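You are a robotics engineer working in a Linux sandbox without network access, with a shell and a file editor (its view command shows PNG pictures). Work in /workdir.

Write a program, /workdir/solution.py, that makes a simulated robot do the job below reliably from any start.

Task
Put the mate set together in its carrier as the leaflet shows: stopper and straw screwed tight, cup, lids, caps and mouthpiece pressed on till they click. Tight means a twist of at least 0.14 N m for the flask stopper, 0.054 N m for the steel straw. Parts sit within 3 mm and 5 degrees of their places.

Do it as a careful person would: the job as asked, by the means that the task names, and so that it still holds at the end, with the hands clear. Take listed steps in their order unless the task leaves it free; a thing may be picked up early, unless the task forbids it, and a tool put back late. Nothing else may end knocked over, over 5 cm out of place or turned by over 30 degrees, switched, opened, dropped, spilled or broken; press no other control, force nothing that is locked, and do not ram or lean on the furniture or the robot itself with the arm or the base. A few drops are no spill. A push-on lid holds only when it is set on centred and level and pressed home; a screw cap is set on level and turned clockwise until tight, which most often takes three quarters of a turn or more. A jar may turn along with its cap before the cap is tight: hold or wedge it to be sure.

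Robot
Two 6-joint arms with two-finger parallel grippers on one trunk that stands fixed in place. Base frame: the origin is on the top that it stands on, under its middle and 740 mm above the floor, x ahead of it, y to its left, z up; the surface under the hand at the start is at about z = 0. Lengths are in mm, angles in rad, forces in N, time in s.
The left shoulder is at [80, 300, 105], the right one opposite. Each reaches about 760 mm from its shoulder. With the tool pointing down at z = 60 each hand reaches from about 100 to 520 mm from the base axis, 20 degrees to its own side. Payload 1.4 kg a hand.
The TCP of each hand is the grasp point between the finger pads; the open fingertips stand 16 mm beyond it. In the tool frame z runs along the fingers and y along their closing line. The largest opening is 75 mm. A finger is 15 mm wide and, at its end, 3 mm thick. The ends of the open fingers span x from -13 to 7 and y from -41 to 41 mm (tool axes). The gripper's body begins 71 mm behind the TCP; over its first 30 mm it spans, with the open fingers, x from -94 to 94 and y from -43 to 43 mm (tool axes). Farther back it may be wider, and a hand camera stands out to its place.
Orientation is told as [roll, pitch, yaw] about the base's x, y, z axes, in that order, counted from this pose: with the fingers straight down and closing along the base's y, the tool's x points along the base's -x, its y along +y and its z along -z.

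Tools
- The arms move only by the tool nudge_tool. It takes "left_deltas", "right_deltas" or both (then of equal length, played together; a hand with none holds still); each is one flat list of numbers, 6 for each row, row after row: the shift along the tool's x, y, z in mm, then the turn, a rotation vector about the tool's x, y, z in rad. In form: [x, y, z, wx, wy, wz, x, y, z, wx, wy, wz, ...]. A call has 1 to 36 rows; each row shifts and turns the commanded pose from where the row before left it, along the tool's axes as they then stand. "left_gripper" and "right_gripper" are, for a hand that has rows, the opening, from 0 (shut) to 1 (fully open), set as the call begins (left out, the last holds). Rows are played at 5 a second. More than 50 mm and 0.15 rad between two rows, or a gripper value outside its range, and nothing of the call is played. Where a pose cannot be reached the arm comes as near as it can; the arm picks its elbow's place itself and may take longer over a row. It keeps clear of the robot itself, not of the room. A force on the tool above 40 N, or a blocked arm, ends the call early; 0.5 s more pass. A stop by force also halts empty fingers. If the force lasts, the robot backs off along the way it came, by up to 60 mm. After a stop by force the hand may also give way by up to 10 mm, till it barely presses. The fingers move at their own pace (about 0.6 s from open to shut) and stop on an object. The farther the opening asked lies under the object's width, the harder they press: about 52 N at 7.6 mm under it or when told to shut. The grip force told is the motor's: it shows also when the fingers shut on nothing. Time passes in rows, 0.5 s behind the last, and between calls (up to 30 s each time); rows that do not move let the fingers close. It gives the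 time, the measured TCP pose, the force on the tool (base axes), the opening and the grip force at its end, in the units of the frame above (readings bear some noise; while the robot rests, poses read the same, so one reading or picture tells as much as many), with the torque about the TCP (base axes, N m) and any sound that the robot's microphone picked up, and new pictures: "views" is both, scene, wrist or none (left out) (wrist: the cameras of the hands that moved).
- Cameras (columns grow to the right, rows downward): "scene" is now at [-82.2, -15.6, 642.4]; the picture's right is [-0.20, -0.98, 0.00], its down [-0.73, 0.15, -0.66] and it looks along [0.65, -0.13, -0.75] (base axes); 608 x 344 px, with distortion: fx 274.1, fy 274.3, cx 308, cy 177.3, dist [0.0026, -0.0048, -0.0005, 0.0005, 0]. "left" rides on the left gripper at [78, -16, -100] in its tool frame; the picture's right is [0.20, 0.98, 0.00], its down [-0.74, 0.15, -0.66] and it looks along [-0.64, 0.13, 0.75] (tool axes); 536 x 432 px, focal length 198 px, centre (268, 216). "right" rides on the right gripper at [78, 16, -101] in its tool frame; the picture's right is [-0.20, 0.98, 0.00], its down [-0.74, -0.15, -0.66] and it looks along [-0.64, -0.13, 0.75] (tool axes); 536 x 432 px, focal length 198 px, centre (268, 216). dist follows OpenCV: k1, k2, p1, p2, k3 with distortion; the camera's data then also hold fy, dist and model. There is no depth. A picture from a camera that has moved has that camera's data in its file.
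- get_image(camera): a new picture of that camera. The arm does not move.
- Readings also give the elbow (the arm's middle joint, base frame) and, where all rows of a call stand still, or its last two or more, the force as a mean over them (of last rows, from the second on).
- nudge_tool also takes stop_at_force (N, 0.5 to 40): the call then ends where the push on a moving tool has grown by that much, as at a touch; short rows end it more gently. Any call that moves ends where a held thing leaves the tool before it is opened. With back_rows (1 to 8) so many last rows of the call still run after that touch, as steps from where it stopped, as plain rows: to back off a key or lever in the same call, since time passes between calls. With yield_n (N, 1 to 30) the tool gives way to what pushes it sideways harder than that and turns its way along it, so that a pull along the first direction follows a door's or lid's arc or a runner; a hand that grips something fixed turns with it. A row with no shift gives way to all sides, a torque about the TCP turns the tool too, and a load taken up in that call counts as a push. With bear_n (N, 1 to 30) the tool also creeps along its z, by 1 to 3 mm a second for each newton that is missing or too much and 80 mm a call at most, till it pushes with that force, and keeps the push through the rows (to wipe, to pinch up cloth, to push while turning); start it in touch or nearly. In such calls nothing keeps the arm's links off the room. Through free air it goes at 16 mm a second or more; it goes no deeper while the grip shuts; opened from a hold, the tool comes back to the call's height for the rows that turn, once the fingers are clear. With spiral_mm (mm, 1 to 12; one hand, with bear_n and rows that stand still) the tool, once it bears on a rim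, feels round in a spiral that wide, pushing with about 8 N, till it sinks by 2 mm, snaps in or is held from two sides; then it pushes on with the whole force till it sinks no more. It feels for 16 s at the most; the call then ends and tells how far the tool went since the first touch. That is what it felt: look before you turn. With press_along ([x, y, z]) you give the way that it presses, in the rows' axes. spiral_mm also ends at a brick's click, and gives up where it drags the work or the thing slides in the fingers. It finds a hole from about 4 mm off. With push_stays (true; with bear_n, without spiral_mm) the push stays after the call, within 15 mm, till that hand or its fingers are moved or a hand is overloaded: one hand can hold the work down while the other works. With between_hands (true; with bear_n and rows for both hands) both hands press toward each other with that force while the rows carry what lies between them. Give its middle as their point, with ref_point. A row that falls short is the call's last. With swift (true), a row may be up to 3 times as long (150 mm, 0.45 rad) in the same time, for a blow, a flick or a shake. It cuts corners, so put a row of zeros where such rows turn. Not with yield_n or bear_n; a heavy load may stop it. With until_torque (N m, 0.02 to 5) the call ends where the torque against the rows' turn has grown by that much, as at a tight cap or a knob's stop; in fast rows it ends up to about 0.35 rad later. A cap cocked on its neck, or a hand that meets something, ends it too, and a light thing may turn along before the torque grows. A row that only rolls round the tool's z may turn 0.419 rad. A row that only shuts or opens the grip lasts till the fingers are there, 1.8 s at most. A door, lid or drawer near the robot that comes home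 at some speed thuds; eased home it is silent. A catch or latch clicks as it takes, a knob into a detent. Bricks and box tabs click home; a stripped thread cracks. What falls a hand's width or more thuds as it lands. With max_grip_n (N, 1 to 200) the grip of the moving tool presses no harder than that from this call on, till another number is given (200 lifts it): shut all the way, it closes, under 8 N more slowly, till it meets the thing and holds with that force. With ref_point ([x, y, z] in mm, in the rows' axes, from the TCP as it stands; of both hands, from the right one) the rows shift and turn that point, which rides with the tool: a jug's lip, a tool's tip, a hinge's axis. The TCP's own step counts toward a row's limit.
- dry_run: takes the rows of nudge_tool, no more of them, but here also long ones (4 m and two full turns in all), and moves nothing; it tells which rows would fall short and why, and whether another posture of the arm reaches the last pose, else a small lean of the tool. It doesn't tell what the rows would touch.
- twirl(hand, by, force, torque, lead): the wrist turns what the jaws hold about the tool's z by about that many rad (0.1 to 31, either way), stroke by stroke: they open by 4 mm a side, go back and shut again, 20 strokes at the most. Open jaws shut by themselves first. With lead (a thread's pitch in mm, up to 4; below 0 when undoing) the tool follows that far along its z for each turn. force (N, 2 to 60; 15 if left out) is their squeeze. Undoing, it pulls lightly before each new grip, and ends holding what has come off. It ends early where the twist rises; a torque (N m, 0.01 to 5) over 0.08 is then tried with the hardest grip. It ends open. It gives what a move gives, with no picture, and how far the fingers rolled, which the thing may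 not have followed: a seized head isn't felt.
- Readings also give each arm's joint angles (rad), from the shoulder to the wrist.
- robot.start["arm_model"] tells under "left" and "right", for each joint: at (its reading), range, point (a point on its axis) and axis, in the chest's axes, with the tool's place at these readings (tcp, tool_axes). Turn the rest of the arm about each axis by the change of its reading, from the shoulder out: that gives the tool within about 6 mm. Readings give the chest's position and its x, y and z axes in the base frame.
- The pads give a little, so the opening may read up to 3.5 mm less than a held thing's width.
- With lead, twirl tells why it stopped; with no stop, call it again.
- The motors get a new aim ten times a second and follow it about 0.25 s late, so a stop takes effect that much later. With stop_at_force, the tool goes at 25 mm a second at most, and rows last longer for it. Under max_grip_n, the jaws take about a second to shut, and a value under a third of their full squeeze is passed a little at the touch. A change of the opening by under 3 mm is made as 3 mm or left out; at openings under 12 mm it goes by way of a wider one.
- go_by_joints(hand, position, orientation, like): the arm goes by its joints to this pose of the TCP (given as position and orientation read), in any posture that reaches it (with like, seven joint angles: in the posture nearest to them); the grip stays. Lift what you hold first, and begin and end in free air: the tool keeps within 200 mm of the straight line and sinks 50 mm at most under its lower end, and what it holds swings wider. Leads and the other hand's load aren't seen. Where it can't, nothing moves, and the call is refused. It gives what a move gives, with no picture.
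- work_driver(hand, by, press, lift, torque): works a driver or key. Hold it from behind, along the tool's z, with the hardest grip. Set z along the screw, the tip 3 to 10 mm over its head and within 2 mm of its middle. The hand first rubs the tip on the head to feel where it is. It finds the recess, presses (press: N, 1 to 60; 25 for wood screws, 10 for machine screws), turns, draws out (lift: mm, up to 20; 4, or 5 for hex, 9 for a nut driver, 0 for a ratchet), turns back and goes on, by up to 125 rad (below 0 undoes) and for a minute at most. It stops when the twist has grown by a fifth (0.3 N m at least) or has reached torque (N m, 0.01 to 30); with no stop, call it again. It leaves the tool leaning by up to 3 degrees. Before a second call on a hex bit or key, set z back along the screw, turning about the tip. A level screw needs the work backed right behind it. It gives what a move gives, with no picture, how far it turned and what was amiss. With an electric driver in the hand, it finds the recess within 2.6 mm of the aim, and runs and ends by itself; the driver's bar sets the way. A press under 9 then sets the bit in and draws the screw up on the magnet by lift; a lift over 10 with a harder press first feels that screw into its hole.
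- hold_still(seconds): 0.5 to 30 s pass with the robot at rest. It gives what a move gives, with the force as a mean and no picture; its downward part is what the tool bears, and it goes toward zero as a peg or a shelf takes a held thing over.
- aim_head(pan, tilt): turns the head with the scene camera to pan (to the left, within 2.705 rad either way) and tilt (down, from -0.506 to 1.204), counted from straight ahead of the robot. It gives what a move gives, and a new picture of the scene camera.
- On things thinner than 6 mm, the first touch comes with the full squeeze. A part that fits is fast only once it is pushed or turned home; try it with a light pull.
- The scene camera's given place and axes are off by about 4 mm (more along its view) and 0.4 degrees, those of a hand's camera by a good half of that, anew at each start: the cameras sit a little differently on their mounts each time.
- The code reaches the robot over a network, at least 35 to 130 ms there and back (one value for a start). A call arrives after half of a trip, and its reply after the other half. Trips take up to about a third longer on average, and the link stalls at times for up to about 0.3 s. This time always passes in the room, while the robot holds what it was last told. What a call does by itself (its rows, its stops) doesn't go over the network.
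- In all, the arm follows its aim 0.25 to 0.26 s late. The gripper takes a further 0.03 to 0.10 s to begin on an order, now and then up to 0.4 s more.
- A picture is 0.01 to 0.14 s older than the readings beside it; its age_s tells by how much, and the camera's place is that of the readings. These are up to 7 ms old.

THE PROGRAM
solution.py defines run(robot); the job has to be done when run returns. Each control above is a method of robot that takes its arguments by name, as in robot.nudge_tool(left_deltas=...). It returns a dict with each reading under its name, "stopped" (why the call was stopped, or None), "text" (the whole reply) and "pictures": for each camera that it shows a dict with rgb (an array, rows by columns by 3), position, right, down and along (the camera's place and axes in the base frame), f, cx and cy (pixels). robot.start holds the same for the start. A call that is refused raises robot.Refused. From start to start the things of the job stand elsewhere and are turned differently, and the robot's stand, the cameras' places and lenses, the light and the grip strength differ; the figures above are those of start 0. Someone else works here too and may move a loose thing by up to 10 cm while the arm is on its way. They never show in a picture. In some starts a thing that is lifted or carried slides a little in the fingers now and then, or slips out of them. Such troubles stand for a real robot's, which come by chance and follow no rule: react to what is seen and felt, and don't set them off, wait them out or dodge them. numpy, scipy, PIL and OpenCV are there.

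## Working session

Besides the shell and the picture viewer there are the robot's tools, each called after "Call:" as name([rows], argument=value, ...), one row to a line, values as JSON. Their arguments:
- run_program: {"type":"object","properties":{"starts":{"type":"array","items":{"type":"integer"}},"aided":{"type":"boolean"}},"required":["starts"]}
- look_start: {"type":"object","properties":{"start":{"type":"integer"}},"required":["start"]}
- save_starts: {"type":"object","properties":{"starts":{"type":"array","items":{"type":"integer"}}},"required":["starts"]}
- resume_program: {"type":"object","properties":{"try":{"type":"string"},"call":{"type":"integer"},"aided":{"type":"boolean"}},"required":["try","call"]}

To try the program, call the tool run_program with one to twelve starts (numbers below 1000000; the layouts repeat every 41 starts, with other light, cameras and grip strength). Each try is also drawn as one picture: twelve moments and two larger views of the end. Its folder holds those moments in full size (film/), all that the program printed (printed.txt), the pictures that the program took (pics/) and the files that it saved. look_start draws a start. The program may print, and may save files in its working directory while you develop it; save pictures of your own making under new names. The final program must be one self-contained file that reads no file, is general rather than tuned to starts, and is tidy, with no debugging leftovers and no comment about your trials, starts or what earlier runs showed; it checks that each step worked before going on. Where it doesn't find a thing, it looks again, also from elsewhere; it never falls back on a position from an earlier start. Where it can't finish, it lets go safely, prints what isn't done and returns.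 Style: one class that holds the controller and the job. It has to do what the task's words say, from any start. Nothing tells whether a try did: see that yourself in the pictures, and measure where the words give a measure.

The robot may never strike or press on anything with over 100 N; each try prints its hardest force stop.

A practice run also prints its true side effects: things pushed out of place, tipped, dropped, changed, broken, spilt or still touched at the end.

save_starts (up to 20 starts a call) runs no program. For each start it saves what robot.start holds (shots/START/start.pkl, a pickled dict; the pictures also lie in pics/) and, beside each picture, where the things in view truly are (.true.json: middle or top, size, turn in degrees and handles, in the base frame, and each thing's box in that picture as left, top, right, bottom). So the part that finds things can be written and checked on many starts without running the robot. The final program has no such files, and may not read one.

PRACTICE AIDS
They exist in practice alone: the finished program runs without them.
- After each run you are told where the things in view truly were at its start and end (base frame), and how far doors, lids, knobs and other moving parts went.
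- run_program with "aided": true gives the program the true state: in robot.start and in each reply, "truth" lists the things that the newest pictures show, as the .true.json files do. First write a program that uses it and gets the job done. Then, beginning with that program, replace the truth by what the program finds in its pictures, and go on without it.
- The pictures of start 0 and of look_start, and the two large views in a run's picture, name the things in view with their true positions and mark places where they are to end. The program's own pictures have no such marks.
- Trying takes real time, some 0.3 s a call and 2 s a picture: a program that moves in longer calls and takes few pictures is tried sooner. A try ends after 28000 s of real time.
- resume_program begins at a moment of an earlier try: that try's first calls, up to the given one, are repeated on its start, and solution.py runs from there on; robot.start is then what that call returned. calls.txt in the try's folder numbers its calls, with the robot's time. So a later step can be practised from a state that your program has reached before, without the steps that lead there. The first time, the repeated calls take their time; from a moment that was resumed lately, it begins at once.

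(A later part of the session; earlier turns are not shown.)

```bash
cd /workdir; cat src/30_state.py src/40_motion.py
```

```text
class MateSetJob:
    """The controller and the job."""

    def __init__(self, robot):
        self.robot = robot
        self.rng = np.random.default_rng(0)
        self.mean, self.cov, self.slots = np.zeros(0), np.zeros((0, 0)), {}
        self.things, self.sounds, self.views, self.way_back = {}, set(), [], None
        self.missed, self.strayed, self.fallen = set(), set(), set()
        self.left, self.fastened, self.reason, self.caution = list(PARTS), set(), None, CAUTION
        self.pinch = {name: part.pinch for name, part in PARTS.items()}
        self.joints, self.opening, self.aim, self.mounts = {}, {}, {}, {}
        self.lag = {hand: np.zeros(6) for hand in HANDS}
        for hand in HANDS:
            self.add_unknowns((hand, "offset"), np.array([1.3, 1.2, 1.5, 2.0, 1.0, 2.5]) * DEG)
            self.add_unknowns((hand, "sag"), np.array([0, 0.25, 0.5, 0.6, 0.2, 0]) * DEG)
            self.add_unknowns((hand, "play"), PLAY)
            self.add_unknowns((hand, "base"), [7, 7, 7])
            self.add_unknowns((hand, "camera"), [1.7, 1.7, 2.9] + [0.18 * DEG] * 3)
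        self.add_unknowns(("scene", "camera"), [4, 4, 7] + [0.45 * DEG] * 3)
        self.take_reading(robot.start)
        for hand in HANDS:
            self.aim[hand] = self.read_frame(hand)

    # ------------------------------------------------------------------------------------------------- the estimate

    def add_unknowns(self, key, spread):
        """Gives the filter unknowns with mean zero and this spread, in place of earlier ones under the same key."""
        if key not in self.slots:
            self.slots[key] = slice(len(self.mean), len(self.mean) + len(spread))
            self.mean, self.cov = np.pad(self.mean, (0, len(spread))), np.pad(self.cov, (0, len(spread)))
        slot = self.slots[key]
        self.mean[slot] = self.cov[slot, :] = self.cov[:, slot] = 0
        self.loosen(key, spread)

    def loosen(self, key, spread):
        """Adds a spread, or a covariance, to that of some unknowns."""
        slot = self.slots[key]
        self.cov[slot, slot] += spread if np.ndim(spread) == 2 else np.diag(np.square(spread))

    def loosen_stack(self, name):
        """Allows for the part at the bottom of a stack having shifted or leaned in the carrier; with the straw on it leans far."""
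        while name in PARTS and name in self.things and self.things[name].parent != "carrier":
            name = self.things[name].parent
        if name in PARTS and name in self.things:
            lean = 0.008 if name != "filter" else 0.05 if "straw" in self.fastened else 0.02
            self.loosen(name, [0.5, 0.5, 0.3, lean, lean, 0])

    def slip_spread(self, name, slide, swing):
        """The covariance of a held part that may have slid and swung between the pads by about so much."""
        closing = self.where(self.things[name].parent)[:3, 1] @ self.where(name)[:3, :3]
        along, lever = np.outer(closing, closing), np.eye(6)
        lever[:3, 3:] = np.cross(np.eye(3), self.pinch[name].point)
        return lever @ block_diag(min(slide, SHAPES[name].height / 6) ** 2 * (np.eye(3) - 0.9 * along),
                                  swing ** 2 * (along + 0.05 * np.eye(3))) @ lever.T

    def unknowns(self, key, state=None):
        return (self.mean if state is None else state)[..., self.slots[key]]

    def put(self, name, t, spread, parent=None):
        """Records that a thing is at the frame t and moves with the parent, a hand or another thing."""
        self.things[name] = SimpleNamespace(parent=parent, local=np.linalg.inv(self.where(parent)) @ t)
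        self.add_unknowns(name, spread)
        self.missed.discard(name)
        self.fallen.discard(name)

    def lost(self, name):
        return name not in self.things or name in self.missed | self.fallen

    def where(self, name, state=None):
        """The true frame of a hand or a thing."""
        if name is None:
            return np.eye(4)
        if name in HANDS:
            q = self.joints[name]
            t = link_frames(name, q + self.joint_errors(name, q, state))[3]
            t[..., :3, 3] += self.unknowns((name, "base"), state)
            return t
        thing = self.things[name]
        return self.where(thing.parent, state) @ thing.local @ displaced(self.unknowns(name, state))

    def joint_errors(self, hand, q, state=None):
        offset, sag, play = (self.unknowns((hand, key), state) for key in ("offset", "sag", "play"))
        return offset + play + sag * gravity_loads(q)

    def true_joints(self, hand, t):
        return joint_angles(hand, frame(-self.unknowns((hand, "base"))) @ t)

    def read_joints(self, hand, t):
        """The joint angles that read when the tool is truly at the frames t."""
        q = self.true_joints(hand, t)
        return q - self.joint_errors(hand, q - self.joint_errors(hand, q))

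    def command_for(self, hand, t, push=0.0):
        """The frames to command so that the tool truly comes to the frames t, and pushes down there."""
        q, load = self.read_joints(hand, t), self.held(hand)
        q = q + self.lag[hand] + (push - (PARTS[load].weight if load else 0)) * deflections(hand, q)
        return link_frames(hand, q.clip(JOINT_LOW + 0.006, JOINT_HIGH - 0.006))[3]

    def strength(self, hand, t):
        """How hard a hand can push down at the frames t before the command of a joint is out of its range."""
        q = self.read_joints(hand, t)
        rates = deflections(hand, q)
        return np.min((np.where(rates > 0, JOINT_HIGH - q, q - JOINT_LOW) - 0.02) / (np.abs(rates) + 1e-9), -1)

    def family(self, name):
        """A thing and all that moves with it."""
        return [name] + [member for child, thing in self.things.items() if thing.parent == name
                         for member in self.family(child)]

    def held(self, hand):
        return next((name for name, thing in self.things.items() if thing.parent == hand), None)

    def read_frame(self, hand):
        axes = Rotation.from_euler("xyz", self.reading[hand + "_orientation"]).as_matrix() @ FINGERS_DOWN
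        return frame(self.reading[hand + "_position"], axes)

    def take_reading(self, reply):
        """Takes in a reply; the play of a joint is forgotten as the joint moves."""
        self.reading = reply
        self.sounds.update(re.findall("[a-z]+", reply.get("heard") or ""))
        for hand in HANDS:
            q = joint_angles(hand, self.read_frame(hand))
            kept = np.exp(-np.abs(q - self.joints.get(hand, q)).max() / 0.25)
            slot = self.slots[hand, "play"]
            self.mean[slot] *= kept
            self.cov[slot, :] *= kept
            self.cov[:, slot] *= kept
            self.loosen((hand, "play"), PLAY * np.sqrt(1 - kept ** 2))
            self.joints[hand], self.opening[hand] = q, reply[hand + "_opening"]
        return reply

    # -------------------------------------------------------------------------------------------------------- moving

    def play(self, hand, rows, opening=None, **options):
        """Plays rows in as many calls as they need; tells whether all were played."""
        if opening is not None:
            options[hand + "_gripper"] = float(np.clip(opening / WIDEST, 0, 1))
        for first in range(0, len(rows), 36):
            options[hand + "_deltas"] = [float(v) for v in np.ravel(rows[first:first + 36])]
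            reply = self.take_reading(self.robot.nudge_tool(**options))
            if reply["stopped"] or "out of reach" in reply["text"]:
                self.anchor(hand)
                return False
        return True

    def anchor(self, hand):
        """Commands a hand to where it is, so that its command is known again."""
        self.aim[hand] = self.read_frame(hand)
        position, orientation, angles = (self.reading[f"{hand}_{key}"]
                                         for key in ("position", "orientation", "joint angles"))
        with contextlib.suppress(self.robot.Refused):
            self.take_reading(self.robot.go_by_joints(hand=hand, position=position, orientation=orientation,
                                                      like=angles))

    def command(self, hand, aims, stride=35.0, rest=1, **options):
        """Shifts the commanded frame through the aims; tells whether it got to the last one unstopped."""
        rows = []
        for aim in aims:
            step = np.linalg.inv(self.aim[hand]) @ aim
            turn = rotation_vector(step[:3, :3])
            count = int(max(np.linalg.norm(step[:3, 3]) / stride, np.linalg.norm(turn) / 0.14)) + 1
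            rows += [np.r_[Rotation.from_rotvec(-turn * k / count).apply(step[:3, 3]), turn] / count
                     for k in range(count)]
            self.aim[hand] = aim
        return self.play(hand, rows + [np.zeros(6)] * rest, **options)

    def move(self, hand, t, push=0.0, **options):
        """Moves the tool straight to a true frame, where it is to push down so hard."""
        return self.command(hand, [self.command_for(hand, t, push)], **options)

    def settle(self, hand, t, point=(0, 0, 0), within=0.6, tries=4):
        """Comes down to a true frame, each time from the same side, till the joints' lag is known at a point of the tool."""
        goal = self.read_joints(hand, t)
        back = self.read_joints(hand, frame(11 * UP) @ t) - goal
        back = np.copysign(np.maximum(np.abs(back), BACKLASH), back + 1e-4)
        for attempt in range(tries):
            way = joint_angles(hand, self.command_for(hand, t)) + np.outer([1, 0.8, 0.45, 0.2, 0.06, 0], back)
            if not self.command(hand, link_frames(hand, way.clip(JOINT_LOW, JOINT_HIGH))[3], rest=2):
                raise RuntimeError(f"the {hand} hand was stopped short of its place")
            miss = (to_world(self.where(hand), point) - to_world(t, point)) * [1, 1, 0.5]
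            if np.linalg.norm(miss) < within or attempt == tries - 1:
                return np.linalg.norm(miss)
            self.lag[hand] += np.clip(goal - self.joints[hand], -0.03, 0.03) * (0.7 if attempt else 1)

    def set_fingers(self, hand, opening, **options):
        self.play(hand, np.zeros((2, 6)), opening=opening, **options)

    # ------------------------------------------------------------------------------------------------------ planning

    def balls(self, hand, q, opening, load=None):
        """Centres, radii and girths of the balls that cover an arm at the true joint angles q, its load last."""
        tool = hand_balls(hand, opening)
        girth = np.zeros(0)
        if load is not None:
            tool, girth = np.r_[tool, np.c_[load[:, :3], np.full(len(load), 4.0)]], load[:, 3]
        groups = ARM_BALLS + (tool,)
        centres = np.concatenate([group[:, :3] @ np.swapaxes(t[..., :3, :3], -1, -2) + t[..., None, :3, 3]
                                  for group, t in zip(groups, link_frames(hand, q))], -2)
        radii = np.concatenate([group[:, 3] for group in groups])
        return centres + self.unknowns((hand, "base")), radii, np.pad(girth, (len(radii) - len(girth), 0))

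    def load_of(self, name, grip, level):
        """Level discs (x, y, z, radius), in the tool frame, that cover a thing at the frame grip in that frame.

        Small ones all over its side serve for a thing that is not kept level.
        """
        form = SHAPES[name]
        centres = np.linspace(3, form.height - 3, int(form.height / (12 if level else 20)) + 2)[:, None] * UP
        if not level:
            centres = (centres[:, None] + (form.radius - 4) * CIRCLE[::2]).reshape(-1, 3)
        return np.c_[to_world(grip, centres), np.full(len(centres), form.radius - 3 if level else 2)]

    def present_load(self, hand):
        name = self.held(hand)
        return name and self.load_of(name, np.linalg.inv(self.where(hand)) @ self.where(name),
                                     upright(self.where(name)))

    def arm_prisms(self, hand, t=None, opening=None, margin=8.0):
        """An arm as obstacles, where it is or with its tool at the frame t."""
        q = self.true_joints(hand, self.where(hand) if t is None else t)
        centres, radii, girths = self.balls(hand, q, self.opening[hand] if opening is None
                                            else opening, self.present_load(hand))
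        radii = radii + np.maximum(margin, 28 * (np.arange(len(radii)) < len(ARM_BALLS[0]) + len(ARM_BALLS[1])))
        return [prism(x, y, z + 0.85 * r, 0.9 * r + g, foot=z - 0.85 * r)
                for (x, y, z), r, g in zip(centres, radii, girths)]

    def thing_prisms(self, name, t=None):
        t, prisms = self.where(name) if t is None else t, []
        if not upright(t):
            along = standing(0, 0, bearing_of(t[:3, 2]))
            low, high = np.percentile(to_local(along, outline_of(name, t)), [0, 100], axis=0)
            return [prism(*to_world(along, (low + high) / 2)[:2], high[2], 0, *(high - low)[:2] / 2, heading(along))]
        for x, y, _, _, length, width, radius, _, top in SHAPES[name].prisms:
            x, y, top = to_world(t, [x, y, top])
            prisms.append(prism(x, y, top, radius, length, width, heading(t)))
        return prisms

    def obstacles(self, hand=None, without=()):
        """The things that no hand holds and, for a given hand, the other arm."""
        prisms = [p for name, thing in self.things.items() if name not in without and thing.parent not in HANDS
                  for p in self.thing_prisms(name)]
        return prisms + (self.arm_prisms(OTHER[hand]) if hand else [])

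    def room(self, hand, t, opening, prisms, load=None, enough=40.0):
        """The least gap between an arm with its tool at the frames t and all else; negative where out of reach.

        The gaps of fingers and load count in full, the others less the caution.  A joint near its end counts like a gap,
        and so does a wrist near the arm's own axis.
        """
        q = self.true_joints(hand, t.reshape(-1, 4, 4))
        angles = np.array([q, q - self.joint_errors(hand, q)])
        slack = np.minimum(angles - JOINT_LOW, JOINT_HIGH - angles).min((0, 2))
        room = np.minimum(np.minimum(slack * 250 + 1, outreach(q) - 30) - self.caution, enough)
        alive = np.flatnonzero(room > 0)
        if len(alive):
            centres, radii, girths = self.balls(hand, q[alive], opening, load)
            first = sum(map(len, ARM_BALLS))
            bulky = girths == 0
            bulky[first:first + 2 * len(FINGER_BALLS)] = False
            radii = radii + self.caution * bulky
            gaps = np.where(bulky | (girths > 0), centres[..., 2] - radii, enough)
            gaps = np.minimum(gaps, prism_gaps(centres, radii, girths, prisms, enough))
            upper = len(ARM_BALLS[0])
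            gaps[:, upper:] = np.minimum(gaps[:, upper:], prism_gaps(
                centres[:, upper:], radii[upper:], girths[upper:], FIXTURES, enough))
            own = np.linalg.norm(centres[:, first::2, None] - centres[:, None, :upper], axis=-1)
            own = (own - (radii + girths)[first::2, None] - radii[:upper]).min((1, 2))
            room[alive] = np.minimum.reduce([room[alive], gaps.min(1), own + self.caution])
        return room.reshape(t.shape[:-2])

    def cramped(self, reason):
        """The error for a lack of room; the tries after it make do with less."""
        self.caution = 0.0
        return RuntimeError(reason)

    def route(self, hand, start, goal, opening, prisms, load, patience=900):
        """Corner poses of a way that keeps clear of everything, or None; a load keeps its tilt and stays low."""
        start, goal = np.array(start, float), np.array(goal, float)
        base, scale = arm_base(hand)[:2], np.array([1, 1, 1, 130, 150])
        outward = np.array([bearing_of(pose[:2] - base) for pose in (start, goal)])
        start[3], goal[3] = outward + wrapped([start[3], goal[3]] - outward)
        radius = np.mean([np.linalg.norm(pose[:2] - base) for pose in (start, goal)])
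        bends = (start + goal) / 2, np.r_[base + radius * spin(2, outward.mean())[:2, 0], (start + goal)[2:] / 2]
        ends = self.room(hand, tool_frame([start, goal]), opening, prisms, load)
        if ends[1] < -2:
            return None

        def merit(way, pitch):
            marks = np.r_[0, np.cumsum(np.linalg.norm(np.diff(way, axis=0) * scale, axis=1) + 1e-6)]
            along = np.union1d(np.arange(0, marks[-1], pitch), marks)
            poses = np.stack([np.interp(along, marks, column) for column in way.T], -1)
            wanted = np.minimum(np.minimum(ends[0] - 2 + 0.15 * along, ends[1] - 2 + 0.15 * (marks[-1] - along)), 30)
            short = (wanted - self.room(hand, tool_frame(poses), opening, prisms, load))
            if np.any(short > np.maximum(0.7 * wanted, 1)):
                return -1000 - short.max()
            return -max(short.max(), 0) - 0.02 * marks[-1] - (0 if load is None else 0.05 * poses[:, 2].max())

        def lifted(pose, height, tilt):
            return np.r_[pose[:2], max(pose[2], height), pose[3], pose[4] if load is not None else max(pose[4], tilt)]

        ways = [np.array([start, *(lifted(pose, height, tilt) for pose in (start, bend, goal)), goal]) for bend in bends
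                for height, tilt in ((0, 0), (90, 0), (130, 0.1), (170, 0.3), (210, 0.45), (250, 0.6), (290, 0.75))]
        ranked = sorted(((merit(way, 25), k) for k, way in enumerate(ways)), reverse=True)
        for trial in range(patience):
            if trial % 30 == 0 and ranked[0][0] > -1000 and (trial >= 60 or ranked[0][0] > -30):
                score, k = ranked.pop(0)
                if merit(ways[k], 7) > score - 6:
                    return ways[k]
            way = ways[ranked[min(int(self.rng.exponential(2 + trial / 60)), len(ranked) - 1)][1]].copy()
            sway = np.array([70, 70, 45, 0.4, 0.2 * (load is None)]) * self.rng.choice([0.3, 1, 1.6])
            way[1:4] += self.rng.normal(size=(3, 5)) * sway * (self.rng.random((3, 1)) < 0.6)
            way[1:4, 2] = np.maximum(way[1:4, 2], min(start[2], goal[2]))
            ways.append(way)
            ranked = sorted(ranked + [(merit(way, 25), len(ways) - 1)], reverse=True)
        return None

    def passes(self, hand, goal):
        """Whether an empty hand readily finds a way to a pose."""
        return self.route(hand, pose_of(self.where(hand)), goal, WIDEST, self.obstacles(hand), None, 60) is not None

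    def travel(self, hand, goal, opening=None):
        """Takes a hand to a pose by a clear way, and sets the fingers as it starts."""
        width = self.opening[hand] if opening is None else opening
        for _ in range(4):
            way = self.route(hand, pose_of(self.where(hand)), goal, width, self.obstacles(hand),
                             self.present_load(hand))
            if way is not None:
                break
        else:
            raise self.cramped(f"no clear way for the {hand} hand")
        stride = 22 if self.held(hand) else 36
        poses = []
        for a, b in zip(way[:-1], way[1:]):
            length = np.linalg.norm((b - a) * [1, 1, 1, 260, 260])
            if length > 1:
                share = np.linspace(0, 1, int(length / stride) + 3)[1:, None]
                poses += list(a + (b - a) * (0.5 * share + 0.5 * share ** 2 * (3 - 2 * share)))
        self.lag[hand] = np.zeros(6)
        aims = self.command_for(hand, tool_frame(poses or way[-1:]))
        if not self.command(hand, aims, stride=48, opening=opening):
            raise RuntimeError(f"the {hand} hand was stopped on its way")
        if np.abs(self.joints[hand] - joint_angles(hand, aims[-1])).max() > 0.06:
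            self.anchor(hand)
            self.command(hand, aims[-1:])

    def raised(self, hand, pose, by):
        """A pose that is higher by so much, and tilted no more than the wrist needs there."""
        options = pose + np.array([[0, 0, by, 0, tilt] for tilt in np.arange(30) * 0.03])
        return options[np.argmax(self.room(hand, tool_frame(options), WIDEST, [], enough=3))]

    def rise(self, hand, by):
        """Lifts an empty hand straight up."""
        pose = pose_of(self.where(hand))
        poses = [self.raised(hand, pose, z) for z in np.linspace(0, by, int(by / 13) + 2)[1:]]
        self.command(hand, self.command_for(hand, tool_frame(poses)))

    def park(self, hand):
        """Takes a hand to its own side, where it hides little and is out of the other's way."""
        if np.linalg.norm(self.where(hand)[:3, 3] - sided(hand, PARK)[:3]) > 50:
            self.travel(hand, sided(hand, PARK))

    def viewpoints(self, hand, target, prisms, near=140.0, far=260.0, low=0.15, high=1.0):
        """Poses from which a hand's camera sees the target clear of its own fingers, with its places there."""
        count = 6000
        bearing, dip = self.rng.uniform(-np.pi, np.pi, count), self.rng.uniform(low, high, count)
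        sight = np.c_[np.cos(dip) * np.cos(bearing), np.cos(dip) * np.sin(bearing), -np.sin(dip)]
        lens = target - sight * self.rng.uniform(near, far, (count, 1))
        poses = np.c_[np.zeros((count, 3)), bearing + self.rng.uniform(-0.7, 0.7, count),
                      self.rng.uniform(0, 1.4, count)]
        camera = tool_frame(poses) @ MOUNTS[hand]
        poses[:, :3] = lens - camera[:, :3, 3]
        seen = np.einsum("nij,ni->nj", camera[:, :3, :3], sight)
        column, row = seen[:, 0] / seen[:, 2], seen[:, 1] / seen[:, 2]
        good = (seen[:, 2] > 0) & (np.abs(column) < 0.7) & (row > -0.7) & (row < -0.4) & (poses[:, 2] > 50)
        poses, lens = poses[good], lens[good]
        good = self.room(hand, tool_frame(poses), WIDEST, prisms, enough=20) >= 15
        return poses[good], lens[good]
```

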